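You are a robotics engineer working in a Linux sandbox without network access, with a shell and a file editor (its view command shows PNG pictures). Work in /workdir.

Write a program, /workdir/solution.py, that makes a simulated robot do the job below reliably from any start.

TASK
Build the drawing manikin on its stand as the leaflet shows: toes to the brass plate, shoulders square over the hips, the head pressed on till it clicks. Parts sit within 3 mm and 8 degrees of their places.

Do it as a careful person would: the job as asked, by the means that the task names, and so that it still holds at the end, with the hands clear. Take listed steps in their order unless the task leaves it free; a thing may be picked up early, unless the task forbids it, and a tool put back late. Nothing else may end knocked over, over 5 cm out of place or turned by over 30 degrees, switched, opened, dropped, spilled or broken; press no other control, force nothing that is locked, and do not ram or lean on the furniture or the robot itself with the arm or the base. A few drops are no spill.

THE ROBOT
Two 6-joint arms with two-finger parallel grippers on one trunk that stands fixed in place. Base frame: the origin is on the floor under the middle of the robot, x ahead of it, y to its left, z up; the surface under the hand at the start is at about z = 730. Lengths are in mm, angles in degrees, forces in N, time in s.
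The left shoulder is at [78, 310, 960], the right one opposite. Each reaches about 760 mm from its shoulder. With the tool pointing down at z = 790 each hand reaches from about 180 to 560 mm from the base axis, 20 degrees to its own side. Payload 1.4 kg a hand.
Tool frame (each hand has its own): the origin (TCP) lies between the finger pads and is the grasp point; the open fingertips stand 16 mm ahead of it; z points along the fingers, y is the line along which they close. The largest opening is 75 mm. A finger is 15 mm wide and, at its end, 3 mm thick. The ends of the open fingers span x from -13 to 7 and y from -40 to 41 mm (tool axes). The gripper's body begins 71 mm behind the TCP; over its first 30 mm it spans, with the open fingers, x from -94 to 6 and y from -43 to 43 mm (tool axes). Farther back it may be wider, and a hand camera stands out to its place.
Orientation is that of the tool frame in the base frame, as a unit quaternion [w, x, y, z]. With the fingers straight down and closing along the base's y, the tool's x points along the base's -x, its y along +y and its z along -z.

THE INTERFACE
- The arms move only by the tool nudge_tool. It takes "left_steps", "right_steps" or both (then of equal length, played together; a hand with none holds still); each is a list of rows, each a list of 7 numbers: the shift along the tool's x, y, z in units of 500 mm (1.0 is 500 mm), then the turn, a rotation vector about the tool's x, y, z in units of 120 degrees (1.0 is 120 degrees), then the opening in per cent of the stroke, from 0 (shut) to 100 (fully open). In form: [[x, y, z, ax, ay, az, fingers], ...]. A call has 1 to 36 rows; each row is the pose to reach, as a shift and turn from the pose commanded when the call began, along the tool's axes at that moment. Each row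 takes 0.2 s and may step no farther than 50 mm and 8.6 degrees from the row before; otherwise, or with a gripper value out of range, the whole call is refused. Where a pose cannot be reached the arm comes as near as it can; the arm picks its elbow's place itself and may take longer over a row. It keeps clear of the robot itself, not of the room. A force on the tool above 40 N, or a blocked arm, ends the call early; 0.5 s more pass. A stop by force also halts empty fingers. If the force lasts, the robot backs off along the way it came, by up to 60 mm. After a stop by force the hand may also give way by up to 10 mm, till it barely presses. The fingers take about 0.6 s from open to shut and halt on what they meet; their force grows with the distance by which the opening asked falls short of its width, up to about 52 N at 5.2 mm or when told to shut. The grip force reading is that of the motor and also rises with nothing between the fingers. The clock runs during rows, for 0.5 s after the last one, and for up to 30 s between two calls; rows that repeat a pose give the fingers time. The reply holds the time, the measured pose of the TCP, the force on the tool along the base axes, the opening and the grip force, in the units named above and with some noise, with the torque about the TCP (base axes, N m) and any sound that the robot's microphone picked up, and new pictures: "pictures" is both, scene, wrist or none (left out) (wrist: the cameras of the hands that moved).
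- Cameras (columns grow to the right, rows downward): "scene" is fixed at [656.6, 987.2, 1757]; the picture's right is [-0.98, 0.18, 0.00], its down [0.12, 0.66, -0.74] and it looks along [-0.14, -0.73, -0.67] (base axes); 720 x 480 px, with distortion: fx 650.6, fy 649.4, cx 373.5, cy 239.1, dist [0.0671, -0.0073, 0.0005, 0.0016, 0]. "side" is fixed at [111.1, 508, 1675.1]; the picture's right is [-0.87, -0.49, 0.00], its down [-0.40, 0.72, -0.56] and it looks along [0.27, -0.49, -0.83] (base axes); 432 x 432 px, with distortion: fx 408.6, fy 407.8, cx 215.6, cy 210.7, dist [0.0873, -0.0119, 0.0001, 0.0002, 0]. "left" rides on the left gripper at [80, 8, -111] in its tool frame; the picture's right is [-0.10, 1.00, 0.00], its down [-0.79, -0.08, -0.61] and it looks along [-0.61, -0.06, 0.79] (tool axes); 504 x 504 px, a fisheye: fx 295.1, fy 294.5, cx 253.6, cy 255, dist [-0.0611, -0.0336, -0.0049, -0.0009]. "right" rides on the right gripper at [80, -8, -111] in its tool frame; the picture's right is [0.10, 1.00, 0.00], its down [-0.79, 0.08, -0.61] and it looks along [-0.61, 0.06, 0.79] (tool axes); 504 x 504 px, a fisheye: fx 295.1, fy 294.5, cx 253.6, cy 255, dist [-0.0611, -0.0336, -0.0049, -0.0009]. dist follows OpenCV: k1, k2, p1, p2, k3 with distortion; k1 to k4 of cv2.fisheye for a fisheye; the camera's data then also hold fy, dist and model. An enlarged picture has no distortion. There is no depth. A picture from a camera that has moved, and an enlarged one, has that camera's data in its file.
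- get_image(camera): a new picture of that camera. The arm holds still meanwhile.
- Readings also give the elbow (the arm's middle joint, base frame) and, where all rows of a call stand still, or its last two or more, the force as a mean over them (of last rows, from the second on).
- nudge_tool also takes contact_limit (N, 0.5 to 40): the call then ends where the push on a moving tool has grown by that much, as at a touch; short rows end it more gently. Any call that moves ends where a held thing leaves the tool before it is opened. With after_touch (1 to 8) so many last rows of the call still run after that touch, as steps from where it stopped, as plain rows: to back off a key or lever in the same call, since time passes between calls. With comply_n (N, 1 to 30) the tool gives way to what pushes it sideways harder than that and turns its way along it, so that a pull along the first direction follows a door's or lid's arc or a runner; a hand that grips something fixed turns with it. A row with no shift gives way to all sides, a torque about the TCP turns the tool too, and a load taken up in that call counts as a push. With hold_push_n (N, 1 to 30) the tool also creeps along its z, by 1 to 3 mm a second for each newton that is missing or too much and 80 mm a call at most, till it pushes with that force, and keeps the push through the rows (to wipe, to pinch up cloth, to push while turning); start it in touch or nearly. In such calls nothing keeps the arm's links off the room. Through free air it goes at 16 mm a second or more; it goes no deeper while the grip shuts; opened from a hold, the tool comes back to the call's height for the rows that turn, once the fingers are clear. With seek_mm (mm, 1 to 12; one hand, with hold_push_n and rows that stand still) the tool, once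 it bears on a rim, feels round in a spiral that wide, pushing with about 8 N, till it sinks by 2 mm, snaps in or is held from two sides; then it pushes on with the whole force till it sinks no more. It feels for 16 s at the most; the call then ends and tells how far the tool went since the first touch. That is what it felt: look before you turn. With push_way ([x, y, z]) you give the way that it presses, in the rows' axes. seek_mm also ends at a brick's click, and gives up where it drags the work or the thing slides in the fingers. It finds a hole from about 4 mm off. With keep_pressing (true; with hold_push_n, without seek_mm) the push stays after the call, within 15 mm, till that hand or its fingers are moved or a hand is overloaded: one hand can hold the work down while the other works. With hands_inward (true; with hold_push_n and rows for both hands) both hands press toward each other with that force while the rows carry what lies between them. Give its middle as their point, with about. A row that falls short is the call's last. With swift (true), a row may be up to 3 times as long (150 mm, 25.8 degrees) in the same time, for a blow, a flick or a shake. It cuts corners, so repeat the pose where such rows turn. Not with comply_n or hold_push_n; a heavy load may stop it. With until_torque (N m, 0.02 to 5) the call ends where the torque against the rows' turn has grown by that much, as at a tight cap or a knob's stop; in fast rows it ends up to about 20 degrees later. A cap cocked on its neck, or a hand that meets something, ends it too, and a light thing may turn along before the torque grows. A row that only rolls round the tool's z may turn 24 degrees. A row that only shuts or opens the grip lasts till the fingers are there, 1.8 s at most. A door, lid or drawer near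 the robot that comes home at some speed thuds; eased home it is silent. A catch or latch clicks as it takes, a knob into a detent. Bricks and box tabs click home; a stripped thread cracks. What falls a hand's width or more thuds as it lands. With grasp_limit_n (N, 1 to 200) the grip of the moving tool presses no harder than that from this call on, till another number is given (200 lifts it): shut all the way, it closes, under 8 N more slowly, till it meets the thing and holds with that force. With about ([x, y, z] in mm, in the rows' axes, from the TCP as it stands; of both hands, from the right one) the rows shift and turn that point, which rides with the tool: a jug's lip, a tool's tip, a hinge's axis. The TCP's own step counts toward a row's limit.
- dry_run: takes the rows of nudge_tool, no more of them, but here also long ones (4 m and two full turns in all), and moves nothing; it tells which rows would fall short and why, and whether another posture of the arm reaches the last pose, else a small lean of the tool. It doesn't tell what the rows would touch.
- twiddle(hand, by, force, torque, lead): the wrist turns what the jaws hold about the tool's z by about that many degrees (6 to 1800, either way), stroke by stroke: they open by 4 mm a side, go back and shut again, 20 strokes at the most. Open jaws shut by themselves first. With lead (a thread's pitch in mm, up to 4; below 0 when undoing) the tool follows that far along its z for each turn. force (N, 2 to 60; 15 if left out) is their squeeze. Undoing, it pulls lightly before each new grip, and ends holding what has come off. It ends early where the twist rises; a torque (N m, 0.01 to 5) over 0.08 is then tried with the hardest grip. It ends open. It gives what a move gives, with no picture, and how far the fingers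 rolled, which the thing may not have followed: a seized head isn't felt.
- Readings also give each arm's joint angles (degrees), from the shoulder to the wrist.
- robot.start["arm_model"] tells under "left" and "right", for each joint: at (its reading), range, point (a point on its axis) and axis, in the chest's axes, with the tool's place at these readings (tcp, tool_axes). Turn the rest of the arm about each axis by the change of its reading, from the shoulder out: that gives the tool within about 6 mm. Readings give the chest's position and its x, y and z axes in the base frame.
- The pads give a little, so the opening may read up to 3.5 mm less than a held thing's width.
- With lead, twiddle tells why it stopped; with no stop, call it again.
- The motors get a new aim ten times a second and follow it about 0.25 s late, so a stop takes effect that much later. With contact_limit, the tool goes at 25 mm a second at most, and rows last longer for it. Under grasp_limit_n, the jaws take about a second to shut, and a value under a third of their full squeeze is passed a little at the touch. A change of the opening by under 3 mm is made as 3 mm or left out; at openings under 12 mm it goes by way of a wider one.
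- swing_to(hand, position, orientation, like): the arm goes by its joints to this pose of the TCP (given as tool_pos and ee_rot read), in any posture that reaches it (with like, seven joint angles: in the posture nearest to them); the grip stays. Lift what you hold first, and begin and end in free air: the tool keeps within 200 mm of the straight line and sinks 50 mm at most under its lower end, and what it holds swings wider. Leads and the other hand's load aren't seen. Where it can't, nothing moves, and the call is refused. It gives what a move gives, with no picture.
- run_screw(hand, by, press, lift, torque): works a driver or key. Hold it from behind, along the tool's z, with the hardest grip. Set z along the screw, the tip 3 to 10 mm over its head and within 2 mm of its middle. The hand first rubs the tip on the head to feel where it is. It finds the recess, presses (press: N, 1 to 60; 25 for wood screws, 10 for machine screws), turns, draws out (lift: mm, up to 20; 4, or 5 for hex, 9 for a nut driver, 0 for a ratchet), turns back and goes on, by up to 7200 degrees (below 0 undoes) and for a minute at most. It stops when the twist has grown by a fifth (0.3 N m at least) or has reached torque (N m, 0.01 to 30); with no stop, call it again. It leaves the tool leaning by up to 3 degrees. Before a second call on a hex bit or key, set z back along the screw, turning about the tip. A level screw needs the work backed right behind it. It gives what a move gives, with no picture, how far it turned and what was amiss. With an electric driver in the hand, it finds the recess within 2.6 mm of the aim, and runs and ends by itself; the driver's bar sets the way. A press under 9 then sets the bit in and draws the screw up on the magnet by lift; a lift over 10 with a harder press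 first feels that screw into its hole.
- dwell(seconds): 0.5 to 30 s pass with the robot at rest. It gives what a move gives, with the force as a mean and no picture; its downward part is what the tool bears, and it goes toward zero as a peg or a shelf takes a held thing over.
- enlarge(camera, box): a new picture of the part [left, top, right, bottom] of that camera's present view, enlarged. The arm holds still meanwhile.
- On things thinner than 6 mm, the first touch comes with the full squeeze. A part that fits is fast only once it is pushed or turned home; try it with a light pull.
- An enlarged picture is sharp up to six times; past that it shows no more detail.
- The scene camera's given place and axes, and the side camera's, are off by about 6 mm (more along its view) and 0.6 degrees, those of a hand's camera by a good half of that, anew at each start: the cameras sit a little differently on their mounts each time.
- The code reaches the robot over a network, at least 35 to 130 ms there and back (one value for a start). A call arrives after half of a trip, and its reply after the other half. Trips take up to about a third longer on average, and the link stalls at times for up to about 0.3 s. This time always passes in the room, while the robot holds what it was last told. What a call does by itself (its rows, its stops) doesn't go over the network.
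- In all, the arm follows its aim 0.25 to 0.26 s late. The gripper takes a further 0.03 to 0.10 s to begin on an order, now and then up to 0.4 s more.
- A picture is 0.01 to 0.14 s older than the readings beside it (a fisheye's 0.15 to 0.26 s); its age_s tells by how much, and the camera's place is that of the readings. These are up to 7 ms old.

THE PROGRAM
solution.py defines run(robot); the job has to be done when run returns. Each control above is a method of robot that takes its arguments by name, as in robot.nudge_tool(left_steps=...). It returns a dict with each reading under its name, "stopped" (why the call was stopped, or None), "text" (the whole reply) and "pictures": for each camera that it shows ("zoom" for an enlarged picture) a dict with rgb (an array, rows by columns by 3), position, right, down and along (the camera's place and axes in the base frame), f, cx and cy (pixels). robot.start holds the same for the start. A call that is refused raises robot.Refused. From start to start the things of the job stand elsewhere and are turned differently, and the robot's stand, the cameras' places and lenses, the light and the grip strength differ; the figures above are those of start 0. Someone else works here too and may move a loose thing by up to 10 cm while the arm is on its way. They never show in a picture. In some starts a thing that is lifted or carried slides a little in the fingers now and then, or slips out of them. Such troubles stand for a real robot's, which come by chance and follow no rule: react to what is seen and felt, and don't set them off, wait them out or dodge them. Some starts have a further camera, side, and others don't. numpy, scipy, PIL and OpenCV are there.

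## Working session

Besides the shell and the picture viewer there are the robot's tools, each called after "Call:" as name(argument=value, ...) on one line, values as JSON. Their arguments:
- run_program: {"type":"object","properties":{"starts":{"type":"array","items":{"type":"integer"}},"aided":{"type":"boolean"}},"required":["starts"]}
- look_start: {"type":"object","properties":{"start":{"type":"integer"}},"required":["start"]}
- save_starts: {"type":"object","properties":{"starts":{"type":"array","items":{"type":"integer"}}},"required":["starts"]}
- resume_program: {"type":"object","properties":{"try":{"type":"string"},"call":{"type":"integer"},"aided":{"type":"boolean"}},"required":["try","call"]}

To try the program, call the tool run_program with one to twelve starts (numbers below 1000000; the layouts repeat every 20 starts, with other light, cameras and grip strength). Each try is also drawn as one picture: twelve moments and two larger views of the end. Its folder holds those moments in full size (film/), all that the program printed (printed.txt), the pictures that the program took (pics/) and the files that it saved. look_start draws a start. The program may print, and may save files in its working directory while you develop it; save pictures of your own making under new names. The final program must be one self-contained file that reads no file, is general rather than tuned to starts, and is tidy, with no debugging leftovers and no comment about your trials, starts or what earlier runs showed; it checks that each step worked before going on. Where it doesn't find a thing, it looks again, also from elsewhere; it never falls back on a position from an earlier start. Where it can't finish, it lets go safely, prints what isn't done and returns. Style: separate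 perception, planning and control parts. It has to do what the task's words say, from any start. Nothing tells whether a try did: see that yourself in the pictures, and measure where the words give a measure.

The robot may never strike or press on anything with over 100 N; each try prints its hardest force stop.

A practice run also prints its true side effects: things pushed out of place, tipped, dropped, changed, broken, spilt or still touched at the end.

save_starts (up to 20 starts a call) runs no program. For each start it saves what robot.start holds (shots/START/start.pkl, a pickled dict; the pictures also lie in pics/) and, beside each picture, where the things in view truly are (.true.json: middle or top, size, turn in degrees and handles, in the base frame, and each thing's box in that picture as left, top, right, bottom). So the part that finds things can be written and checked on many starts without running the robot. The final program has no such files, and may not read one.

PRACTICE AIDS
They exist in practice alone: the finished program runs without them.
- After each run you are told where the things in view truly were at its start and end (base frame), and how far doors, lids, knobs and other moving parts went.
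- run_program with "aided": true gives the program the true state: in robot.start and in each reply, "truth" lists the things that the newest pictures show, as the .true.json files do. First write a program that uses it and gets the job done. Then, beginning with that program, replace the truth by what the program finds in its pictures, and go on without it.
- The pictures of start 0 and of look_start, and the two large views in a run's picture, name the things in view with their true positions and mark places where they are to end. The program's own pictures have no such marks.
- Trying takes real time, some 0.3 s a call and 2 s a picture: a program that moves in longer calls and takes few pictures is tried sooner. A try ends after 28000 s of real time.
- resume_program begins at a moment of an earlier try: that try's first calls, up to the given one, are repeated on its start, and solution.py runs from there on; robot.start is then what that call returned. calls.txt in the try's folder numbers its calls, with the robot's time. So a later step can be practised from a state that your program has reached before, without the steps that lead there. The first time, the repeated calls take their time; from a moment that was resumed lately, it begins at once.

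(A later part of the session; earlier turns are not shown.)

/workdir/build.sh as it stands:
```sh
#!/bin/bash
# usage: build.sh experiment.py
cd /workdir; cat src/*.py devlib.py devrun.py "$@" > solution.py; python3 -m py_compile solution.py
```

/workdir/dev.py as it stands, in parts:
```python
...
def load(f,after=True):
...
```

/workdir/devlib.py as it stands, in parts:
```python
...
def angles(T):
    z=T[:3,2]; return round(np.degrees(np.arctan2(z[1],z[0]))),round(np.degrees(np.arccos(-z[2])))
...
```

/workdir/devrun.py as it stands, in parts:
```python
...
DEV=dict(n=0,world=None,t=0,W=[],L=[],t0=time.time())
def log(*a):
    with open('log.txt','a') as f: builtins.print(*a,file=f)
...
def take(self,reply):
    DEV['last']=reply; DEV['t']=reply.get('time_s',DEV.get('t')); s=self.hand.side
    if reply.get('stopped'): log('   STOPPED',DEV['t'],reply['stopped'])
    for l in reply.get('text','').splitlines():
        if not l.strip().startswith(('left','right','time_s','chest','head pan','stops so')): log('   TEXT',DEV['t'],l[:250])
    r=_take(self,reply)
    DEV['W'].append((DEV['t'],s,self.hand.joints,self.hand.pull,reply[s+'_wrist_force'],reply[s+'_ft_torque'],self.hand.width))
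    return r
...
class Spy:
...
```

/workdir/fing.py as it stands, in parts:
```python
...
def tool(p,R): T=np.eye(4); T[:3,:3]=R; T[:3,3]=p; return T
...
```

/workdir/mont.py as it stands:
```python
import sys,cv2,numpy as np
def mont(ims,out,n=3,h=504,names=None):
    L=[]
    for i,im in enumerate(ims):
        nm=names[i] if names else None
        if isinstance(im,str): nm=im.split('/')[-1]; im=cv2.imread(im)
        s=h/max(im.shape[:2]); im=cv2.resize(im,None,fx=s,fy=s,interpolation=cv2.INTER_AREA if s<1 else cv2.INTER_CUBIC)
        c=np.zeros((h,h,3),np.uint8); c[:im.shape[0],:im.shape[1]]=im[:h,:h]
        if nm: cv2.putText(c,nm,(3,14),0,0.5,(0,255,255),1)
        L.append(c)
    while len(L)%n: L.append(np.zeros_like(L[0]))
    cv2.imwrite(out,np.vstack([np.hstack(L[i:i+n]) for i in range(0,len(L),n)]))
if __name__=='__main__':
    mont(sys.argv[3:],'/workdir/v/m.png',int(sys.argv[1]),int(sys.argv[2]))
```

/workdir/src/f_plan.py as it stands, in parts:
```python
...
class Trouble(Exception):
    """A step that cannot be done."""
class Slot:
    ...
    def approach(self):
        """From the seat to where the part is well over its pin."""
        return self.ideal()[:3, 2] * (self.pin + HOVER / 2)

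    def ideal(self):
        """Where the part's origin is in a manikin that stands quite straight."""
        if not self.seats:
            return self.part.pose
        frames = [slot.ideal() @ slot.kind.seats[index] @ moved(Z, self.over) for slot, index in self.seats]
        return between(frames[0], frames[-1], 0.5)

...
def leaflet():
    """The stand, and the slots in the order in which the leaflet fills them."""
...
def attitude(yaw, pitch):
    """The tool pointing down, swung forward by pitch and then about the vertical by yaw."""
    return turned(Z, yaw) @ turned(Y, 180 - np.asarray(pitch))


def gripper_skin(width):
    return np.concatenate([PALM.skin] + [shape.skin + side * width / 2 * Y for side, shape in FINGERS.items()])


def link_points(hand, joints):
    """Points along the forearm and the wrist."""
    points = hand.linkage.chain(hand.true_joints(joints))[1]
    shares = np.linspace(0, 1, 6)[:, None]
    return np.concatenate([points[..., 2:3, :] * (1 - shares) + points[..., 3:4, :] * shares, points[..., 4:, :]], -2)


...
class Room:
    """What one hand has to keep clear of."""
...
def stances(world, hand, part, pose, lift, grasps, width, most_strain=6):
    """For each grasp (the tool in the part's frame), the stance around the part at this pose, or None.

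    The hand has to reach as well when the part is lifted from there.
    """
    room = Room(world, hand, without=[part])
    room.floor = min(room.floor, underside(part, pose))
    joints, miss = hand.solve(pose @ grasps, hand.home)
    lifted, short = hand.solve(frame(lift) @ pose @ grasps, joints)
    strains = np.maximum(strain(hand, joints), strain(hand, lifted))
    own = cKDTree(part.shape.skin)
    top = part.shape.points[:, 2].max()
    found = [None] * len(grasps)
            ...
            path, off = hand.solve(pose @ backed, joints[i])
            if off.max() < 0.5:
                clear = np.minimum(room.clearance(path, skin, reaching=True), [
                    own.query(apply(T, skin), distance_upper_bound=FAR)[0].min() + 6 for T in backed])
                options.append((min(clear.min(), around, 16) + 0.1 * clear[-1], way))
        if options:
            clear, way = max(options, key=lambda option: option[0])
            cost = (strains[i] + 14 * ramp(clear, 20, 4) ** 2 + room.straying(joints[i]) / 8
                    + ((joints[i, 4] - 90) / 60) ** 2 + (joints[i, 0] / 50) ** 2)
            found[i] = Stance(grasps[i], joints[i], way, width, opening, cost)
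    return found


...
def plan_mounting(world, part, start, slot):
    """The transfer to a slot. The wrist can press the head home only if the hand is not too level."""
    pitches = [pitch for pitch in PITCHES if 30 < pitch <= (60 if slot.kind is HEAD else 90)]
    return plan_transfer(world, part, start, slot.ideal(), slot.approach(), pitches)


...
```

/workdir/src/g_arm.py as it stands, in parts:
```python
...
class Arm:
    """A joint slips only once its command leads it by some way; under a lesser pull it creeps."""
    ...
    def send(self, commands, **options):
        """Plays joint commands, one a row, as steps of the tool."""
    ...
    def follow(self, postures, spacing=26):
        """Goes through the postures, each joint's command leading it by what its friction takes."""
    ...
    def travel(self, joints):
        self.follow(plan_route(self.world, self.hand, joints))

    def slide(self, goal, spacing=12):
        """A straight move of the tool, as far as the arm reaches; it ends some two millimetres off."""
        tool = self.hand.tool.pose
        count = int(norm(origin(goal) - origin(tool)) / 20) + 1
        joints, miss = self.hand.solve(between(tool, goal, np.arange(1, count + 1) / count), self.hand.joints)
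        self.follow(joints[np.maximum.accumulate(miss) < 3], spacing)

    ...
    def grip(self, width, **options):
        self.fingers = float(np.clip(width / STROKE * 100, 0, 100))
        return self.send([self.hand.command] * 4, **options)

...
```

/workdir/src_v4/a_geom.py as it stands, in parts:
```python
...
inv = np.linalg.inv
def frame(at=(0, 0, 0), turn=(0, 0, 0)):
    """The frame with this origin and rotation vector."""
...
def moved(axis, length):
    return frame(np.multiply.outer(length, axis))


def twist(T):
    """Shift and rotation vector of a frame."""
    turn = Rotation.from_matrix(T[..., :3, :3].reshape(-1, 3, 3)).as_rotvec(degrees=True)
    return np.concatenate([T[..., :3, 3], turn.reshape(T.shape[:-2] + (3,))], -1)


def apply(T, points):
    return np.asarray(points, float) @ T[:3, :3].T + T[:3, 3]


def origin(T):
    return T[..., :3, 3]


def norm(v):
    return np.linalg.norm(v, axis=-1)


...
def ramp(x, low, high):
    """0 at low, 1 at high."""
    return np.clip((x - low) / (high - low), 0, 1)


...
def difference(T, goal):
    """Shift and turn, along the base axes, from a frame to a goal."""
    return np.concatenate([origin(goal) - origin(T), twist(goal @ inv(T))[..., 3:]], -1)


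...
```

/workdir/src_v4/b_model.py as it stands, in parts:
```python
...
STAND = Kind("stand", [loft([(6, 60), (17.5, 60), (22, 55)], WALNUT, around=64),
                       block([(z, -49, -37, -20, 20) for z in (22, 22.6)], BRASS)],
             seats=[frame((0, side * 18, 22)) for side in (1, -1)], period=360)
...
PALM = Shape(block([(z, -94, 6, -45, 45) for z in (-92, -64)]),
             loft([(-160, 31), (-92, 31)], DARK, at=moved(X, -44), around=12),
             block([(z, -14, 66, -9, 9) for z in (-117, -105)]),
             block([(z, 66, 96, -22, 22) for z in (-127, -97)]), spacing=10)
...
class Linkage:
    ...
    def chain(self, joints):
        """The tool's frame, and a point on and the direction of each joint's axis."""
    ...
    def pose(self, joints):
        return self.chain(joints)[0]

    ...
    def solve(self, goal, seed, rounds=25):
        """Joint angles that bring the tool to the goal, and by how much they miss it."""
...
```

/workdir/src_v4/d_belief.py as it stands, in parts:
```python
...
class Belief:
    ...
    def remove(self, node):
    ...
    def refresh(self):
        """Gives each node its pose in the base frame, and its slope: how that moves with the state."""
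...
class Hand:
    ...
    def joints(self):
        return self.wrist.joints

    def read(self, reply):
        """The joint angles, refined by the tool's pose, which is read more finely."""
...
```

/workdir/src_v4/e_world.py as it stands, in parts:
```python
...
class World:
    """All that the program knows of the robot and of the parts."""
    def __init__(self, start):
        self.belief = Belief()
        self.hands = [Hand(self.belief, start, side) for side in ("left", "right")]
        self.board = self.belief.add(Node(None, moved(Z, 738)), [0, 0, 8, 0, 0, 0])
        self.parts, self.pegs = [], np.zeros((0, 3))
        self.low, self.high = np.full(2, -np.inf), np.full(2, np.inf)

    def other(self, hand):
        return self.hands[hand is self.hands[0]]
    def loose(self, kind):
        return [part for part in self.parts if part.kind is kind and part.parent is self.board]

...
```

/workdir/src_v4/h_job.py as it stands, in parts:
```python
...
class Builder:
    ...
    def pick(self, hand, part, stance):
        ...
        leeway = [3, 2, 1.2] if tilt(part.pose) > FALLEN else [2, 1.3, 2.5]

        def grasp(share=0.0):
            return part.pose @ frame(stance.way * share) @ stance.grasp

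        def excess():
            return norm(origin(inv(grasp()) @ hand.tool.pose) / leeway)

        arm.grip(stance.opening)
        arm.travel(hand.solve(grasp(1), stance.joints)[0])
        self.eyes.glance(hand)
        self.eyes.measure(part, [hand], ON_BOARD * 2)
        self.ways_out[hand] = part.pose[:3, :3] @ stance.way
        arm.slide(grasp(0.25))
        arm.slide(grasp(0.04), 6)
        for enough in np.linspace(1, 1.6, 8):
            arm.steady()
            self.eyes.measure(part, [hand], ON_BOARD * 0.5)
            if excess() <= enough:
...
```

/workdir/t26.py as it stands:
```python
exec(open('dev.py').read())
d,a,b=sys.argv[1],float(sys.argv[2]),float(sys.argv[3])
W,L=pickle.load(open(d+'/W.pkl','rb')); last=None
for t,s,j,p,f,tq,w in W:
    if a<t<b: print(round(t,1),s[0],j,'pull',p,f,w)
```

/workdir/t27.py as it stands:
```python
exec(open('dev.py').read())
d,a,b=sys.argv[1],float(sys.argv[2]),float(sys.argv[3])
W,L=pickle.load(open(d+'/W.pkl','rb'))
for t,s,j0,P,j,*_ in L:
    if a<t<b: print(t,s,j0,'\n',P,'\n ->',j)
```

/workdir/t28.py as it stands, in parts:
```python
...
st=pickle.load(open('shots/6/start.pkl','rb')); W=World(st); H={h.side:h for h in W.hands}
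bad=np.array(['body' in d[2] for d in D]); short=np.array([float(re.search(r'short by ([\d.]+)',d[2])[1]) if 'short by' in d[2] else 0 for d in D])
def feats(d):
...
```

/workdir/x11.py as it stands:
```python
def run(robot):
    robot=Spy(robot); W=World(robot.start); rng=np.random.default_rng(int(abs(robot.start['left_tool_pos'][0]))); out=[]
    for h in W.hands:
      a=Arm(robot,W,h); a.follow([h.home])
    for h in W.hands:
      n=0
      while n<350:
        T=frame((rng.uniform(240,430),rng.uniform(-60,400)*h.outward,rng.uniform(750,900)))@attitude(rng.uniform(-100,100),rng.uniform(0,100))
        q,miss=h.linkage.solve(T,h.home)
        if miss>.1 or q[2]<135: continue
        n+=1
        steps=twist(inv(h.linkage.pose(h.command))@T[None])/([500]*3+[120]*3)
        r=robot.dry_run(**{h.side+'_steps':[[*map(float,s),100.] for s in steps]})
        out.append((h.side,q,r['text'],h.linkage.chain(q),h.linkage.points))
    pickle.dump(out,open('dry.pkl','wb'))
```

```bash
cd /workdir && cat runs/020_start13/printed.txt | head; grep -n -B12 -A6 "left the tool" runs/020_start13/log.txt | cut -c1-200 | head -50; grep -h "  pick t" runs/026_start*/log.txt | awk '{print}' | sed 's/.*inhand//' | tr -d '[]' | awk '{m=0; for(i=1;i<=3;i++) if($i*$i>m) m=$i*$i; r=0; for(i=4;i<=6;i++) if($i*$i>r) r=$i*$i; if(m>9||r>25) print}'
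```

```text
hips: the left arm was stopped: stopped in row 8 (left hand): the held thing left the tool; the commanded pose is now the measured one
waist: the waist is not where it was
head: the right arm was stopped: stopped in row 5 (right hand): the arm was blocked; the commanded pose is now the measured one
head: the manikin is pushed aside
head: the manikin is pushed aside
head: the manikin is pushed aside
head: the head does not go onto its pin
Stopped: the head could not be put on.
158-  measure_at t=1104.8 c=331 left thigh [ 0.33  0.18  0.74  0.98 -1.69  0.  ] gap -13.3 m 0.9 lean [ 1.5  1.3 -0.3] own [ 0.2 -0.1  1.8 -0.5 -0.2  0. ] ([521.0, 4.0, 896.0], -30.0, 1)
159-  lower t=1104.8 c=331
160-      fit 73 t=1106.7 stand:0.97 waist:0.94 shin:0.96 upper arm:0.82 hand:0.55 forearm:0.30 thigh:0.98 shin:0.99 thigh:0.88
161-  measure_at t=1106.7 c=334 left thigh [ 0.07  0.17  0.58  0.34 -0.13  0.  ] gap -13.4 m 0.88 lean [ 0.1  0.1 -0.3] own [ 0.1  0.2  0.2  0.3 -0.1  0. ] ([520.0, 3.0, 896.0], -30.0, 0)
162-  let_go t=1106.7 c=334 IDEAL left thigh [('left th', [0.2, 0.2, 0.2, 0.3, 0.1, -1.0])]
163-  mount t=1106.7 c=334
164-  fill t=1117.8 c=337 ===== left thigh real 754 cpu 54 None
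165-      fit 74 t=1124.3 stand:0.85 shin:1.00 upper arm:0.50 hips:0.93 hand:0.95 forearm:0.97 thigh:0.96 f:0.99 f:0.89
166-      fit 75 t=1124.3 hips:1.00
167-      fit 76 t=1130.6 hips:0.98 hand:0.95
168-  creep t=1255.8 c=365 [0.07 0.1  0.07]
169-  take_hold t=1259.5 c=367 left width 60.7 63 37.0
170:   STOPPED 1262.3 stopped in row 8 (left hand): the held thing left the tool; the commanded pose is now the measured one 14.7 []
171:  !pick Trouble the left arm was stopped: stopped in row 8 (left hand): the held thing left the tool; the commanded pose is now the measured one
172:  !fetch Trouble the left arm was stopped: stopped in row 8 (left hand): the held thing left the tool; the commanded pose is now the measured one
173-  recover t=1265.8 c=371
174-      fit 77 t=1271.3 stand:0.73 waist:0.65 shin:0.55 upper arm:0.95 forearm:0.20 thigh:0.65 upper arm:0.70 shin:0.63 thigh:1.00 f:0.63 f:0.90
175-  bring t=1276.5 c=374 (1, 50) 11.9 [ 38.  29.  76.  29. 119.  26.] watch (74, 50)
176-      fit 78 t=1278.0 stand:1.00 shin:0.82 hand:0.70 forearm:0.70 thigh:0.87 shin:0.85 thigh:0.99
177-      fit 79 t=1278.0 stand:1.00 shin:0.82 hips:0.22 hand:0.70 forearm:0.70 thigh:0.87 shin:0.85 thigh:0.99
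178-      fit 80 t=1278.0 stand:1.00 shin:0.81 hips:0.91 hand:0.70 forearm:0.65 thigh:0.87 shin:0.85 thigh:0.99
 -0.61  0.32 -1.21  0.32  6.83  1.38 m 0.7 
  3.03 -0.1   0.08 -0.13 -2.25  0.39 m 0.94 
  3.11 -0.14  0.22 -0.12 -2.01 -0.12 m 0.95 
```

```bash
cd /workdir && python3 - <<'E'
def sub(f,a,b):
    s=open(f).read(); assert s.count(a)==1,(f,a,s.count(a)); open(f,'w').write(s.replace(a,b))
f='src/f_plan.py'
sub(f,"""                    + ((joints[i, 4] - 90) / 60) ** 2 + (joints[i, 0] / 50) ** 2)
""","""                    + ((joints[i, 4] - 90) / 60) ** 2 + (joints[i, 0] / 50) ** 2
                    + sum(4 * ramp(norm(difference(tool, pose @ grasps[i])), 40, 10) for tool in world.reached))
""")
sub(f,"""    The hand has to reach as well when the part is lifted from there.
""","""    The hand has to reach as well when the part is lifted from there. What was tried before costs more.
""")
sub('src/e_world.py',"""        self.low, self.high = np.full(2, -np.inf), np.full(2, np.inf)
""","""        self.low, self.high = np.full(2, -np.inf), np.full(2, np.inf)
        self.reached = []  # the tool's poses with which parts have been reached for
""")
sub('src/h_job.py',"""        arm.grip(stance.opening)
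        arm.travel(hand.solve(grasp(1), stance.joints)[0])
""","""        self.world.reached.append(grasp())
        arm.grip(stance.opening)
        arm.travel(hand.solve(grasp(1), stance.joints)[0])
""")
sub('devrun.py',"""        if not l.strip().startswith(""","""        if 'reach' in l or not l.strip().startswith(""")
E
cat > x12.py <<'E'
_bring=Builder.bring
def bring(self,hand,slot):
    if 'rng' not in DEV:
        seed=int(abs(self.arms[hand].robot.start['left_tool_pos'][0]*10)); DEV['rng']=np.random.default_rng(seed)
        DEV['drops']=set(DEV['rng'].choice(14,3,replace=False).tolist()); log('DROPS',DEV['drops'])
    n=self.slots.index(slot); rng=DEV['rng']
    if n in DEV['drops']:
        DEV['drops'].remove(n); arm=self.arms[hand]
        arm.slide(frame(rng.uniform(-1,1,3)*[15,15,10]+[0,0,10])@hand.tool.pose)
        log('DROP',slot.name,apply(hand.held.pose,hand.held.shape.middle).round())
        arm.fingers=min(100.,(hand.width+8)/.75); arm.send([hand.command]*5); arm.fingers=0.
        raise Trouble('dropped on purpose')
    return _bring(self,hand,slot)
Builder.bring=bring
E
./build.sh x9.py
```

```text
(no output)
```

Call:
run_program(starts=[23,26])

```text
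start 23: the program ran to its end; ended at 4212 s after 1345 calls; force stops 0; side effects: none; picture: runs/029_start23/film.png
truly, at the start (base frame, mm): manikin shin middle [544.0, 136.0, 792.0], turned -90.0 degrees; manikin thigh middle [555.0, 199.0, 788.0], turned -90.0 degrees; manikin upper arm middle [455.0, 136.0, 776.0], turned -90.0 degrees; manikin forearm middle [455.0, 201.0, 770.0], turned -90.0 degrees; manikin hand middle [455.0, 266.0, 764.0], turned -90.0 degrees; manikin shin middle [544.0, -94.0, 792.0], turned -90.0 degrees; manikin thigh middle [555.0, -157.0, 788.0], turned -90.0 degrees; manikin upper arm middle [455.0, -94.0, 776.0], turned -90.0 degrees; manikin forearm middle [455.0, -159.0, 770.0], turned -90.0 degrees; manikin hand middle [455.0, -224.0, 764.0], turned -90.0 degrees; manikin hips middle [555.0, 276.0, 777.0], turned -90.0 degrees; manikin waist middle [373.0, 171.0, 751.0], turned -90.0 degrees; manikin chest middle [555.0, -264.0, 785.0], turned -90.0 degrees; manikin head middle [373.0, -129.0, 764.0], turned 180.0 degrees; rinsing cup middle [375.0, 441.0, 763.0], turned -90.0 degrees; clamp knob middle [365.0, 536.0, 750.0], turned 180.0 degrees
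truly, at the end (base frame, mm): manikin shin middle [509.0, 39.0, 814.0], turned -89.0 degrees; manikin thigh middle [520.0, 39.0, 896.0], turned -105.0 degrees; manikin upper arm middle [520.0, 82.0, 1071.0], turned -74.0 degrees; manikin forearm middle [521.0, 108.0, 1112.0], turned -71.0 degrees; manikin hand middle [521.0, 129.0, 1141.0], turned -91.0 degrees; manikin shin middle [509.0, 3.0, 814.0], turned -89.0 degrees; manikin thigh middle [520.0, 3.0, 896.0], turned -30.0 degrees; manikin upper arm middle [520.0, -40.0, 1071.0], turned -88.0 degrees; manikin forearm middle [519.0, -66.0, 1112.0], turned -108.0 degrees; manikin hand middle [519.0, -86.0, 1142.0], turned -90.0 degrees; manikin hips middle [520.0, 21.0, 963.0], turned -90.0 degrees; manikin waist middle [520.0, 21.0, 973.0], turned -128.0 degrees; manikin chest middle [520.0, 21.0, 1025.0], turned -90.0 degrees; manikin head middle [520.0, 21.0, 1076.0], turned -136.0 degrees; rinsing cup middle [375.0, 441.0, 763.0], turned -90.0 degrees; canvas clamp middle [487.0, 481.0, 753.0], turned -90.0 degrees
The manikin is built.

start 26: the program ran to its end; ended at 4390 s after 1447 calls; force stops 0; side effects: none; picture: runs/029_start26/film.png
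truly, at the start (base frame, mm): manikin shin middle [544.0, 136.0, 792.0], turned -90.0 degrees; manikin thigh middle [555.0, 199.0, 788.0], turned -90.0 degrees; manikin upper arm middle [455.0, 136.0, 776.0], turned -90.0 degrees; manikin forearm middle [455.0, 201.0, 770.0], turned -90.0 degrees; manikin hand middle [455.0, 266.0, 764.0], turned -90.0 degrees; manikin shin middle [544.0, -94.0, 792.0], turned -90.0 degrees; manikin thigh middle [555.0, -157.0, 788.0], turned -90.0 degrees; manikin upper arm middle [455.0, -94.0, 776.0], turned -90.0 degrees; manikin forearm middle [455.0, -159.0, 770.0], turned -90.0 degrees; manikin hand middle [455.0, -224.0, 764.0], turned -90.0 degrees; manikin hips middle [555.0, 276.0, 777.0], turned -90.0 degrees; manikin waist middle [373.0, 171.0, 751.0], turned -90.0 degrees; manikin chest middle [555.0, -264.0, 785.0], turned -90.0 degrees; manikin head middle [373.0, -129.0, 764.0], turned 180.0 degrees; rinsing cup middle [375.0, 441.0, 763.0], turned -90.0 degrees; clamp knob middle [365.0, 536.0, 750.0], turned 180.0 degrees
truly, at the end (base frame, mm): manikin shin middle [509.0, 39.0, 814.0], turned -90.0 degrees; manikin thigh middle [520.0, 39.0, 896.0], turned -120.0 degrees; manikin upper arm middle [520.0, 82.0, 1071.0], turned -89.0 degrees; manikin forearm middle [520.0, 108.0, 1112.0], turned -75.0 degrees; manikin hand middle [520.0, 128.0, 1141.0], turned -93.0 degrees; manikin shin middle [509.0, 3.0, 814.0], turned -90.0 degrees; manikin thigh middle [520.0, 3.0, 896.0], turned -29.0 degrees; manikin upper arm middle [520.0, -40.0, 1071.0], turned -92.0 degrees; manikin forearm middle [520.0, -66.0, 1112.0], turned -108.0 degrees; manikin hand middle [519.0, -86.0, 1142.0], turned -87.0 degrees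; manikin hips middle [520.0, 21.0, 963.0], turned 90.0 degrees; manikin waist middle [520.0, 21.0, 973.0], turned -104.0 degrees; manikin chest middle [520.0, 21.0, 1025.0], turned -90.0 degrees; manikin head middle [520.0, 21.0, 1076.0], turned -135.0 degrees; rinsing cup middle [375.0, 441.0, 763.0], turned -90.0 degrees; canvas clamp middle [487.0, 481.0, 753.0], turned -90.0 degrees
hips: the left arm was stopped: out of reach
hips: the left arm was stopped: out of reach
hips: the left arm was stopped: out of reach
The manikin is built.
```

```bash
cd /workdir; awk '/===== left thigh/{f=1} /===== hips/{f=0} f' runs/029_start26/log.txt | grep -v "^      fit" | cut -c1-260 | head -70; grep -c reach runs/029_start2*/log.txt
```

```text
  fill t=1386.0 c=439 ===== left thigh real 593 cpu 64 None
  creep t=1452.3 c=458 [-0.15 -0.07 -0.13]
  take_hold t=1457.9 c=462 left width 36.4 38 39.3
  pick t=1460.4 c=464 (-90, 42) off [-1.15 -0.22 -0.04] inhand [ 0.34  1.42 -0.94  3.77 -0.24  0.87] m 0.88 
  fetch t=1460.4 c=464
  bring t=1477.2 c=468 (-91, 46) 2.2 [ 22.  39.  58.  60.  48. -61.] watch (0, 50)
  measure_at t=1478.0 c=471 hips [-25.47  11.7   27.06  -4.98   1.28  -1.5 ] gap 13.1 m 0.92 lean [0.3 0.2 0. ] own [-0.2 -2.2  0.5 -5.7  0.2 -1.7] 
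   STOPPED 1480.9 None 36.4 []
  !engage Trouble the left arm was stopped: out of reach
  !mount Trouble the left arm was stopped: out of reach
  recover t=1488.8 c=479
  bring t=1497.2 c=482 (-91, 46) 3.1 [ 21.  40.  55.  62.  48. -62.] watch (0, 50)
  measure_at t=1498.1 c=485 hips [-15.89  18.71  34.81  -5.11   0.59  -1.22] gap 20.8 m 0.89 lean [0.3 0.1 0.1] own [-0.3  0.6  2.6 -5.3  0.6 -1.5] 
   STOPPED 1500.5 None 36.4 []
  !engage Trouble the left arm was stopped: out of reach
  !mount Trouble the left arm was stopped: out of reach
  recover t=1508.4 c=491
  bring t=1515.4 c=494 (-89, 40) 4.7 [ 24.  39.  53.  65.  54. -60.] watch (0, 50)
  measure_at t=1516.2 c=497 hips [-24.67  18.05  38.58   0.45  -0.33  -1.31] gap 24.6 m 0.89 lean [0.3 0.1 0.1] own [-0.1  0.5 -0.1  0.7  0.1 -0.8] 
   STOPPED 1518.5 None 36.4 []
  !engage Trouble the left arm was stopped: out of reach
  !mount Trouble the left arm was stopped: out of reach
  recover t=1526.3 c=505
  set_down t=1550.3 c=515
  put_away t=1550.3 c=515
  recover t=1556.5 c=519
  identify t=1559.1 c=522 [385.  -0. 768.] hips:0.76 hips:0.43 head:0.39 15
  survey t=1571.7 c=524 [] board 743.8 [('upper arm', 441, 140, 0), ('forearm', 441, 205, 0), ('waist', 359, 174, 0), ('stand', 507, 26, 0), ('head', 361, -125, 0), ('hand', 444, -220, 1), ('chest', 544, -259, 1), ('upper arm', 443, -90, 0), ('forearm', 444, -
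  creep t=1726.6 c=557 [ 0.08  0.09 -0.34]
  take_hold t=1731.7 c=561 left width 60.7 63 39.9
  pick t=1734.1 c=563 (0, 42) off [-1.51 -0.49 -0.17] inhand [-1.21  0.65  0.15  0.25  1.37  2.32] m 0.71 
  fetch t=1734.1 c=563
  bring t=1746.0 c=566 (-2, 43) 1.7 [ 38.  27.  77.  35. 113.  28.] watch (90, 50)
  measure_at t=1746.8 c=569 hips [-12.02   7.08  34.36  -0.24  -0.93  -0.17] gap 20.4 m 0.95 lean [-0.   0.2  0.1] own [ 0.7 -0.4 -0.3 -0.1 -0.7 -0.6] 
  measure_at t=1750.3 c=573 hips [-0.81 -0.15 21.11  0.15  0.17 -1.11] gap 7.1 m 0.92 lean [-0.4  0.2  0. ] own [ 0.8 -0.4 -0.2 -0.  -0.7 -0.8] 
  creep t=1834.9 c=593 [ 0.04 -0.11  0.1 ]
  measure_at t=1835.8 c=596 hips [-0.41  0.14 15.54  0.5   1.26 -0.87] gap 1.5 m 0.91 lean [-0.5  0.1 -0. ] own [ 0.5 -0.3 -0.4  0.   0.1 -0.6] 
  creep t=1916.7 c=613 [0.06 0.17 0.31]
  measure_at t=1917.6 c=616 hips [-0.    0.07 10.83  0.73  1.56  0.26] gap -3.2 m 0.86 lean [-0.5 -0.1 -0.1] own [ 0.5 -0.3 -0.4 -0.   0.1 -0.8] 
  engage t=1917.6 c=616
  measure_at t=1920.5 c=619 hips [-0.3  -0.15 -0.43  0.14  1.17  0.73] gap -14.4 m 0.82 lean [ 0.6  1.2 -0.1] own [-0.1 -0.5 -0.5 -0.1  1.4 -0.4] 
  lower t=1920.5 c=619
  measure_at t=1923.3 c=622 hips [ 0.5   0.02 -0.58  0.19  0.58  1.34] gap -14.6 m 0.95 lean [-0.6  0.4 -0.2] own [-0.6 -0.7 -0.7  0.2  0.6  0.6] 
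  let_go t=1923.3 c=622 IDEAL hips [('hips', [-0.1, 0.5, -0.8, 0.2, 0.6, 0.4])]
  mount t=1923.3 c=622
runs/029_start23/log.txt:0
runs/029_start26/log.txt:6
```

```bash
cd /workdir && grep -h -A3 "=====.*left thigh" runs/026_start*/log.txt >/dev/null; for f in runs/026_start*/log.txt runs/029_start23/log.txt; do awk '/===== left thigh/{f=1} /===== hips/{f=0} f' $f | grep "  bring" | cut -c1-120; done; cat > x11.py <<'E'
def run(robot):
    r=robot.start; R=Rotation.from_quat(np.roll(r['left_ee_rot'],-1)).as_matrix(); print(r['text'])
    for d in ([25,-12,-7],[12,-6,-3],[25,0,0],[0,-12,0],[0,0,-10],[0,-40,0],[-30,0,0],[50,0,0]):
        print(d,robot.dry_run(left_steps=[[*map(float,R.T@d/500),0,0,0,0]])['text'])
E
./build.sh x11.py; sed -n 468,474p runs/029_start26/calls.txt
```

```text
  bring t=1596.0 c=488 (0, 43) 1.7 [ 38.  27.  76.  37. 114.  28.] watch (90, 50)
  bring t=1246.8 c=411 (-2, 49) 1.5 [ 38.  24.  85.  25. 114.  23.] watch (89, 50)
  bring t=1539.5 c=477 (-1, 42) 1.6 [ 37.  29.  74.  41. 112.  28.] watch (90, 50)
  bring t=1457.8 c=462 (-1, 44) 1.6 [ 38.  28.  75.  37. 114.  28.] watch (89, 50)
  bring t=1239.6 c=404 (0, 43) 1.6 [ 36.  32.  70.  44. 111.  26.] watch (74, 50)
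  bring t=1403.8 c=468 (0, 42) 1.7 [ 38.  28.  74.  39. 112.  28.] watch (90, 50)
  bring t=1295.8 c=413 (-1, 45) 1.6 [ 38.  26.  79.  34. 114.  27.] watch (90, 50)
  bring t=1568.1 c=473 (0, 42) 1.6 [ 36.  31.  72.  42. 110.  30.] watch (74, 50)
  bring t=1593.5 c=484 (-1, 44) 1.7 [ 38.  30.  73.  39. 114.  24.] watch (74, 50)
  bring t=1480.3 c=455 (-1, 42) 1.7 [ 37.  28.  74.  39. 113.  28.] watch (89, 50)
  bring t=1508.8 c=479 (-1, 42) 1.7 [ 37.  32.  70.  44. 114.  29.] watch (75, 50)
  bring t=1259.4 c=423 (0, 42) 1.5 [ 36.  30.  73.  42. 111.  26.] watch (74, 50)
468 1477.2 s nudge_tool
469 1478.0 s nudge_tool
470 1478.2 s enlarge
471 1478.3 s enlarge
472 1480.9 s nudge_tool
473 1481.8 s swing_to
474 1483.3 s nudge_tool
```

Call:
resume_program(try="029_start26", call=469)

```text
start 26: the program ran to its end; ended at 1479 s after 8 calls; force stops 0; side effects: mk hips is still touched; picture: runs/030_start26/film.png
truly, at the start (base frame, mm): manikin shin middle [544.0, 136.0, 792.0], turned -90.0 degrees; manikin thigh middle [555.0, 199.0, 788.0], turned -90.0 degrees; manikin upper arm middle [455.0, 136.0, 776.0], turned -90.0 degrees; manikin forearm middle [455.0, 201.0, 770.0], turned -90.0 degrees; manikin hand middle [455.0, 266.0, 764.0], turned -90.0 degrees; manikin shin middle [544.0, -94.0, 792.0], turned -90.0 degrees; manikin thigh middle [555.0, -157.0, 788.0], turned -90.0 degrees; manikin upper arm middle [455.0, -94.0, 776.0], turned -90.0 degrees; manikin forearm middle [455.0, -159.0, 770.0], turned -90.0 degrees; manikin hand middle [455.0, -224.0, 764.0], turned -90.0 degrees; manikin hips middle [555.0, 276.0, 777.0], turned -90.0 degrees; manikin waist middle [373.0, 171.0, 751.0], turned -90.0 degrees;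 manikin chest middle [555.0, -264.0, 785.0], turned -90.0 degrees; manikin head middle [373.0, -129.0, 764.0], turned 180.0 degrees; rinsing cup middle [375.0, 441.0, 763.0], turned -90.0 degrees; clamp knob middle [365.0, 536.0, 750.0], turned 180.0 degrees
truly, at the end (base frame, mm): manikin shin middle [509.0, 39.0, 814.0], turned -90.0 degrees; manikin thigh middle [520.0, 39.0, 896.0], turned -120.0 degrees; manikin upper arm middle [455.0, 136.0, 776.0], turned -90.0 degrees; manikin forearm middle [455.0, 201.0, 770.0], turned -90.0 degrees; manikin hand middle [455.0, 266.0, 764.0], turned -90.0 degrees; manikin shin middle [509.0, 3.0, 814.0], turned -90.0 degrees; manikin thigh middle [520.0, 3.0, 896.0], turned -29.0 degrees; manikin upper arm middle [455.0, -94.0, 776.0], turned -90.0 degrees; manikin forearm middle [455.0, -159.0, 770.0], turned -90.0 degrees; manikin hand middle [455.0, -224.0, 764.0], turned -90.0 degrees; manikin hips middle [495.0, 36.0, 990.0], turned 89.0 degrees; manikin waist middle [373.0, 171.0, 751.0], turned -90.0 degrees; manikin chest middle [555.0, -264.0, 785.0], turned -90.0 degrees; manikin head middle [373.0, -129.0, 764.0], turned 180.0 degrees; manikin stand middle [520.0, 21.0, 760.0], turned -90.0 degrees; manikin parts board middle [485.0, -99.0, 741.0], turned -90.0 degrees
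time_s: 1478.0
left_tool_pos: [492.4, 30.2, 983.2]
left_ee_rot: [0.293, 0.663, 0.633, -0.272]
left_wrist_force: [1.8, 0.2, 0.9]
left_ft_torque: [-0.02, 0.02, -0.02]
left_gripper_width: 36.4
left_finger_force: 39.5
left_joint angles: [22.5, 38.5, 0.0, 58.4, 60.0, 47.7, -61.2]
left_elbow: [230.1, 228.9, 1167.0]
right_tool_pos: [363.3, 43.7, 990.7]
right_ee_rot: [0.443, 0.006, 0.896, 0.013]
right_wrist_force: [-0.2, -1.1, -0.1]
right_ft_torque: [0.01, 0.01, 0.01]
right_gripper_width: 48.1
right_finger_force: 0.1
right_joint angles: [59.8, 17.7, 0.0, 91.6, 36.3, 132.6, 46.8]
right_elbow: [110.0, -214.2, 1212.0]
left joints allow a turn about the tool's z of: [50.0, -180.0]
chest position: [0.1, -0.2, 960.0]
chest axes: [[1.0, 0.0, 0.0], [0.0, 1.0, 0.0], [0.0, 0.0, 1.0]]
[25, -12, -7] every row is in reach
[12, -6, -3] every row is in reach
[25, 0, 0] every row is in reach
[0, -12, 0] every row is in reach
[0, 0, -10] every row is in reach
[0, -40, 0] every row is in reach
[-30, 0, 0] every row is in reach
[50, 0, 0] left hand would fall short: row 1 (row 1: the arm would meet the other arm; short by 14.0 mm and 0.0 degrees; no clear posture reaches the last pose from here; it does with the tool turned by [10.0, -8.0, 8.0] degrees about the base axes)
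```

```bash
cd /workdir && cat > x11.py <<'E'
def run(robot):
    robot=Spy(robot); W=World(robot.start); rng=np.random.default_rng(1); out=[]; L,R=W.hands; A={}
    for h in W.hands:
      A[h]=Arm(robot,W,h); A[h].follow([h.home])
    for at,yaw,pitch in (((363,44,990),0,50),((400,0,960),20,50),((480,-90,1000),90,50),((400,-40,1080),45,62),((380,20,900),0,35),((430,-60,900),60,75)):
      qr,miss=R.linkage.solve(frame(at)@attitude(yaw,pitch),R.home); A[R].follow([qr]); room=Room(W,L); n=0; h=L
      while n<130:
        T=frame((rng.uniform(350,600),rng.uniform(-60,250),rng.uniform(850,1150)))@attitude(rng.uniform(-120,60),rng.uniform(25,90))
        q,miss=h.linkage.solve(T,h.home)
        if miss>.1 or q[2]<25: continue
        P=apply(T,PALM.skin); K=link_points(h,q)
        c=min(room.gripper.query(P)[0].min(),room.links.query(P)[0].min()-42,room.gripper.query(K)[0].min()-42,room.links.query(K)[0].min()-84)
        if not 0<c<85: continue
        n+=1
        steps=twist(inv(h.linkage.pose(h.command))@T[None])/([500]*3+[120]*3)
        r=robot.dry_run(**{h.side+'_steps':[[*map(float,s),100.] for s in steps]})
        out.append((q,R.joints,r['text'],h.linkage.chain(q),R.linkage.chain(R.joints),c))
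    pickle.dump(out,open('dry.pkl','wb'))
E
./build.sh x11.py
```

```text
(no output)
```

Call:
run_program(starts=[26])

```text
start 26: the program ran to its end; ended at 153 s after 788 calls; force stops 0; side effects: none; picture: runs/031_start26/film.png
truly, at the start (base frame, mm): manikin shin middle [544.0, 136.0, 792.0], turned -90.0 degrees; manikin thigh middle [555.0, 199.0, 788.0], turned -90.0 degrees; manikin upper arm middle [455.0, 136.0, 776.0], turned -90.0 degrees; manikin forearm middle [455.0, 201.0, 770.0], turned -90.0 degrees; manikin hand middle [455.0, 266.0, 764.0], turned -90.0 degrees; manikin shin middle [544.0, -94.0, 792.0], turned -90.0 degrees; manikin thigh middle [555.0, -157.0, 788.0], turned -90.0 degrees; manikin upper arm middle [455.0, -94.0, 776.0], turned -90.0 degrees; manikin forearm middle [455.0, -159.0, 770.0], turned -90.0 degrees; manikin hand middle [455.0, -224.0, 764.0], turned -90.0 degrees; manikin hips middle [555.0, 276.0, 777.0], turned -90.0 degrees; manikin waist middle [373.0, 171.0, 751.0], turned -90.0 degrees; manikin chest middle [555.0, -264.0, 785.0], turned -90.0 degrees; manikin head middle [373.0, -129.0, 764.0], turned 180.0 degrees; rinsing cup middle [375.0, 441.0, 763.0], turned -90.0 degrees; clamp knob middle [365.0, 536.0, 750.0], turned 180.0 degrees
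truly, at the end (base frame, mm): manikin shin middle [544.0, 136.0, 792.0], turned -90.0 degrees; manikin thigh middle [555.0, 199.0, 788.0], turned -90.0 degrees; manikin upper arm middle [455.0, 136.0, 776.0], turned -90.0 degrees; manikin forearm middle [455.0, 201.0, 770.0], turned -90.0 degrees; manikin hand middle [455.0, 266.0, 764.0], turned -90.0 degrees; manikin shin middle [544.0, -94.0, 792.0], turned -90.0 degrees; manikin thigh middle [555.0, -157.0, 788.0], turned -90.0 degrees; manikin upper arm middle [455.0, -94.0, 776.0], turned -90.0 degrees; manikin forearm middle [455.0, -159.0, 770.0], turned -90.0 degrees; manikin hand middle [455.0, -224.0, 764.0], turned -90.0 degrees; manikin hips middle [555.0, 276.0, 777.0], turned -90.0 degrees; manikin waist middle [373.0, 171.0, 751.0], turned -90.0 degrees; manikin chest middle [555.0, -264.0, 785.0], turned -90.0 degrees; manikin head middle [373.0, -129.0, 764.0], turned 180.0 degrees; manikin parts board middle [485.0, -99.0, 741.0], turned -90.0 degrees; manikin stand middle [520.0, 21.0, 760.0], turned -90.0 degrees
```

```bash
cd /workdir && cat > t31.py <<'E'
exec(open('dev.py').read())
import re,collections
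D=pickle.load(open('runs/031_start26/dry.pkl','rb'))
print(collections.Counter(re.sub(r'[-\d.]+','',d[2].split(';')[0]) for d in D))
bad=np.array(['other arm' in d[2] for d in D]); c=np.array([d[5] for d in D]); short=np.array([float(re.search(r'short by ([\d.]+)',d[2])[1]) if 'short by' in d[2] else 0 for d in D])
for lo in range(0,85,10): m=(c>=lo)&(c<lo+10); print(lo,m.sum(),bad[m].sum())
for i in np.argsort(-c*bad)[:14]: print(i//130,D[i][0].round(),c[i].round(),short[i],origin(D[i][3][0]).round(),angles(D[i][3][0]),D[i][2][-110:])
E
python3 t31.py
```

```text
Counter({'every row is in reach': 699, 'left hand would fall short: row  (row : the arm would meet the other arm': 81})
0 128 43
10 84 14
20 84 13
30 73 4
40 94 4
50 97 0
60 95 2
70 82 1
80 43 0
4 [ 13.   9.  82.  49.  32. -46.] 70.0 41.0 [ 425.   89. 1112.] (-81, 66) would meet the other arm; short by 41.0 mm and 15.0 degrees; no clear posture reaches the last pose from here)
4 [ 19.  18.  61.  68.  28. -54.] 67.0 116.0 [ 408.   46. 1144.] (-93, 67) ould meet the other arm; short by 116.0 mm and 41.0 degrees; another posture of the arm reaches the last pose)
4 [ 24.  20.  58.  56.  53. -31.] 62.0 113.0 [ 455.   30. 1133.] (-71, 56) ould meet the other arm; short by 113.0 mm and 28.0 degrees; another posture of the arm reaches the last pose)
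1 [ 29.  15.  64.  66.  61. -35.] 47.0 28.0 [ 399.   44. 1114.] (-73, 45) aches the last pose from here; it does with the tool turned by [-29.0, -9.0, 0.0] degrees about the base axes)
0 [ 24.  19.  51.  82.  60. -43.] 45.0 42.0 [ 402.   88. 1126.] (-74, 40) would meet the other arm; short by 42.0 mm and 13.0 degrees; another posture of the arm reaches the last pose)
4 [ 31.  15.  63.  63.  81. -11.] 41.0 97.0 [ 422.   61. 1112.] (-45, 40) would meet the other arm; short by 97.0 mm and 17.0 degrees; another posture of the arm reaches the last pose)
1 [ 32.   9.  70.  51.  77. -11.] 41.0 13.0 [ 424.   40. 1136.] (-48, 51) aches the last pose from here; it does with the tool turned by [-6.0, 7.0, -12.0] degrees about the base axes)
4 [ 25.  58.  29.  76.  11. -73.] 38.0 209.0 [ 464.  -57. 1026.] (-112, 79) ould meet the other arm; short by 209.0 mm and 67.0 degrees; another posture of the arm reaches the last pose)
2 [ 71.  33.  54.  77. 170.  74.] 35.0 17.0 [ 351.  -59. 1106.] (17, 80) ches the last pose from here; it does with the tool turned by [-2.0, -1.0, -15.0] degrees about the base axes)
4 [ 15.  25.  89.  26.  15. -49.] 34.0 72.0 [ 460.   38. 1022.] (-95, 79) would meet the other arm; short by 72.0 mm and 27.0 degrees; another posture of the arm reaches the last pose)
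4 [ 14.  27.  73.  81.  37. -91.] 33.0 8.0 [ 410.  102. 1003.] (-105, 53) aches the last pose from here; it does with the tool turned by [-12.0, -3.0, 8.0] degrees about the base axes)
4 [ 31.  36.  58.  53.  81. -14.] 30.0 147.0 [498.  23. 991.] (-47, 34) ould meet the other arm; short by 147.0 mm and 22.0 degrees; another posture of the arm reaches the last pose)
4 [ 17.   6. 103.  -2.   5. -17.] 29.0 111.0 [ 379.   31. 1127.] (-102, 89) ould meet the other arm; short by 111.0 mm and 45.0 degrees; no clear posture reaches the last pose from here)
4 [30. -3. 95. 32. 85. -3.] 28.0 83.0 [ 425.   75. 1112.] (-36, 57) reaches the last pose from here; it does with the tool turned by [9.0, 12.0, 0.0] degrees about the base axes)
```

```bash
cd /workdir && cat >> t31.py <<'E'
print('---')
def links(ch):
    p=ch[1]; s=np.linspace(0,1,6)[:,None]; return np.r_[p[2]*(1-s)+p[3]*s,p[4:]]
G=gripper_skin(75)
def parts(a,b):
    Pa,Pb,Ka,Kb=apply(a[0],G),apply(b[0],G),links(a),links(b); tb=cKDTree(Pb); kb=cKDTree(Kb)
    return np.array([tb.query(Pa)[0].min(),kb.query(Pa)[0].min()-42,tb.query(Ka)[0].min()-42,kb.query(Ka)[0].min()-84])
C=np.array([parts(d[3],d[4]) for d in D]); c=C.min(1)
for lo in range(-20,85,10): m=(c>=lo)&(c<lo+10); print(lo,m.sum(),bad[m].sum())
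for i in np.argsort(-c*bad)[:14]: print(i//130,D[i][0].round(),C[i].round(),short[i],origin(D[i][3][0]).round(),angles(D[i][3][0]))
st=pickle.load(open('shots/6/start.pkl','rb')); W=World(st); L,R=W.hands
ql=np.array([22.5,38.5,58.4,60,47.7,-61.2]); qr=np.array([59.8,17.7,91.6,36.3,132.6,46.8])
for dx in (0,25,36,50):
    q,m=L.linkage.solve(moved(X,dx)@L.linkage.pose(ql),ql); print(dx,q.round(),m.round(1),parts(L.linkage.chain(q),R.linkage.chain(qr)).round())
E
python3 t31.py | sed -n '/---/,$p'; python3 t27.py runs/029_start26 1470 1490 | head -30;  python3 t26.py runs/029_start26 1476 1490
```

```text
---
-20 1 1
-10 6 5
0 189 44
10 93 19
20 99 7
30 82 1
40 90 1
50 82 0
60 67 0
70 46 0
80 22 0
4 [ 24.  20.  58.  56.  53. -31.] [ 87.  47. 164. 112.] 113.0 [ 455.   30. 1133.] (-71, 56)
2 [ 71.  33.  54.  77. 170.  74.] [ 43.  56. 154.  35.] 17.0 [ 351.  -59. 1106.] (17, 80)
2 [ 49.  40.  69.  80. 147. 100.] [ 60. 135.  26.  84.] 3.0 [421.  60. 944.] (46, 57)
4 [ 31.  36.  58.  53.  81. -14.] [26. 34. 81. 55.] 147.0 [498.  23. 991.] (-47, 34)
4 [ 14.  27.  73.  81.  37. -91.] [ 24.  28. 106.  76.] 8.0 [ 410.  102. 1003.] (-105, 53)
0 [ 25.  50.  48.  68.  64. -60.] [ 77. 152.  24.  32.] 21.0 [509.  50. 914.] (-88, 30)
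4 [ 19.  18.  61.  68.  28. -54.] [ 71.  22. 170. 117.] 116.0 [ 408.   46. 1144.] (-93, 67)
4 [ 16.  31.  65.  79.  50. -82.] [ 20.  21. 104.  79.] 34.0 [443. 112. 991.] (-100, 40)
4 [ 34.   3.  84.  49. 108.  17.] [ 68.  20. 126.  74.] 68.0 [ 425.  104. 1098.] (-9, 47)
3 [ 54.  17. 126. -26. 113.  11.] [ 34. 104.  20.  80.] 23.0 [387. -59. 917.] (-29, 66)
1 [ 32.   9.  70.  51.  77. -11.] [ 40.  19. 138.  89.] 13.0 [ 424.   40. 1136.] (-48, 51)
3 [ 47.  42.  95.  14. 155.  58.] [ 92. 182.  18. 109.] 103.0 [484.  48. 854.] (31, 68)
4 [ 25.  58.  29.  76.  11. -73.] [18. 45. 83. 38.] 209.0 [ 464.  -57. 1026.] (-112, 79)
1 [ 28.  40.  87.  36. 149.  70.] [ 59. 146.  18.  72.] 11.0 [526. 186. 875.] (52, 61)
0 [ 22.  38.  58.  60.  48. -61.] 0.0 [ 57. 101.  66.  52.]
25 [ 21.  47.  43.  67.  47. -63.] 0.0 [ 81. 125.  60.  56.]
36 [ 21.  53.  33.  72.  47. -63.] 0.0 [ 92. 136.  53.  57.]
50 [ 20.  65.  10.  84.  47. -64.] 3.4 [103. 147.  40.  69.]
1477.2 left [ 12.74  64.18  50.24  72.6  131.21 105.7 ] 
 [[ 12.74  64.18  50.25  72.62 131.21 105.7 ]
 [ 14.54  27.86  63.92  70.81  45.19 -71.25]
 [ 22.16  37.78  58.03  59.78  47.42 -61.21]] 
 -> [ 22.29  38.53  58.26  60.14  47.69 -61.21]
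1484.8 left [ 23.63  45.58  46.13  65.14  52.09 -59.42] 
 [[ 23.63  46.46  42.49  67.93  52.08 -59.42]] 
 -> [ 23.63  47.63  40.99  69.38  52.1  -59.39]
1488.8 right [ 59.67  17.7   91.57  36.29 132.67  46.8 ] 
 [[ 59.67  17.7   91.58  36.3  132.67  46.8 ]
 [  2.51 -15.69 111.28  54.46  91.24   2.15]
 [  2.51 -15.69 111.27  54.45  91.24   2.15]] 
 -> [  2.7  -15.86 111.27  54.44  91.82   2.35]
1477.2 l [ 22.29  38.53  58.26  60.14  47.69 -61.21] pull [ 0.13 -0.71 -0.22 -0.35 -0.25 -0.  ] [7.4, -1.2, 1.8] 36.4
1478.0 l [ 22.33  38.5   58.43  60.02  47.69 -61.2 ] pull [ 0.16  0.03 -0.16  0.12  0.   -0.01] [1.6, -1.2, 0.8] 36.4
1481.8 l [ 23.63  45.6   46.11  65.12  52.09 -59.42] pull [ 0.11 -0.13  0.39 -0.18 -0.02  0.03] [0.5, 0.0, -1.0] 36.4
1483.3 l [ 23.63  45.58  46.13  65.14  52.09 -59.42] pull [ 0.11 -0.12  0.37 -0.21 -0.02  0.04] [1.1, 0.2, 0.8] 36.4
1484.8 l [ 23.63  47.63  40.99  69.38  52.1  -59.39] pull [-0.01 -1.11  1.46 -1.41 -0.01 -0.03] [6.8, -1.8, 2.4] 36.4
1488.8 r [  2.7  -15.86 111.27  54.44  91.82   2.35] pull [-0.43  0.16  0.    0.01 -0.54 -0.18] [-0.8, 0.4, -0.1] 48.1
```

```bash
cd /workdir && cat > t32.py <<'E'
exec(open('dev.py').read())
import re
def rebuild(W):
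    stand,slots=leaflet(); stand.part=[p for p in W.parts if p.kind is STAND][0]
    for s in slots:
        c=[p for p in W.parts if p.kind is s.kind and p.parent is not W.board and norm(origin(p.pose)-origin(s.ideal()))<8]
        if not c: return slots,s
        s.part=c[0]
    return slots,None
if __name__=='__main__':
  for d in sorted(glob.glob(sys.argv[1])):
    txt=open(d+'/log.txt').read().split('===== '+sys.argv[2])[0]; n=int(re.findall(r'fit (\d+)',txt)[-1])
    W,V,_=load(f'{d}/d/{n:03d}.pkl')
    for h in W.hands: h.wrist.joints=h.home; h.held=None
    W.belief.refresh(); slots,slot=rebuild(W); part=min(W.loose(slot.kind),key=lambda p:norm(origin(p.pose)-origin(slot.ideal()))); G=slot.kind.grips; out=[]
    for g in G:
        slot.kind.grips=[g]
        try:
            h,s=plan_mounting(W,part,part.pose,slot); p=stances(W,h,part,slot.ideal(),slot.approach(),s.grasp[None],s.width)[0]
            out.append((angles(s.grasp),round(float(s.cost),1),p and round(float(p.cost),1),p and p.joints.round()))
        except Trouble: out.append(None)
    slot.kind.grips=G; print(d,slot.name,out)
E
OMP_NUM_THREADS=1 python3 t32.py 'runs/02[69]_start2[2-8]' 'left thigh'
```

```text
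runs/026_start22 hips [((0, 42), 0.8, 1.5, array([ 37.,  34.,  72.,  36., 114.,  31.])), ((-90, 50), 19.1, 2.3, array([ 22.,  45.,  55.,  55.,  45., -57.]))]
runs/026_start23 hips [((0, 42), 0.8, 1.4, array([ 36.,  36.,  70.,  38., 111.,  27.])), None]
runs/026_start24 hips [((0, 42), 0.8, 1.4, array([ 36.,  38.,  68.,  40., 112.,  28.])), None]
runs/026_start25 hips [((0, 42), 0.8, 1.5, array([ 37.,  34.,  73.,  34., 112.,  29.])), ((-90, 42), 14.1, 4.7, array([ 24.,  48.,  47.,  62.,  51., -61.]))]
runs/026_start26 hips [((0, 42), 0.8, 1.5, array([ 38.,  33.,  75.,  33., 113.,  30.])), ((-90, 42), 14.1, 3.8, array([ 24.,  46.,  50.,  61.,  52., -60.]))]
runs/026_start27 hips [((0, 42), 0.8, 1.4, array([ 35.,  36.,  70.,  38., 111.,  32.])), ((-90, 50), 21.7, 2.8, array([ 20.,  47.,  53.,  57.,  43., -56.]))]
runs/026_start28 hips [((0, 42), 0.8, 1.5, array([ 37.,  36.,  69.,  38., 114.,  26.])), None]
runs/029_start23 hips [((0, 42), 0.8, 1.4, array([ 36.,  36.,  69.,  38., 111.,  27.])), ((-90, 50), 22.2, 3.1, array([ 20.,  47.,  52.,  58.,  42., -61.]))]
runs/029_start26 hips [None, ((-90, 42), 1.6, 3.5, array([ 24.,  46.,  50.,  60.,  52., -59.]))]
```

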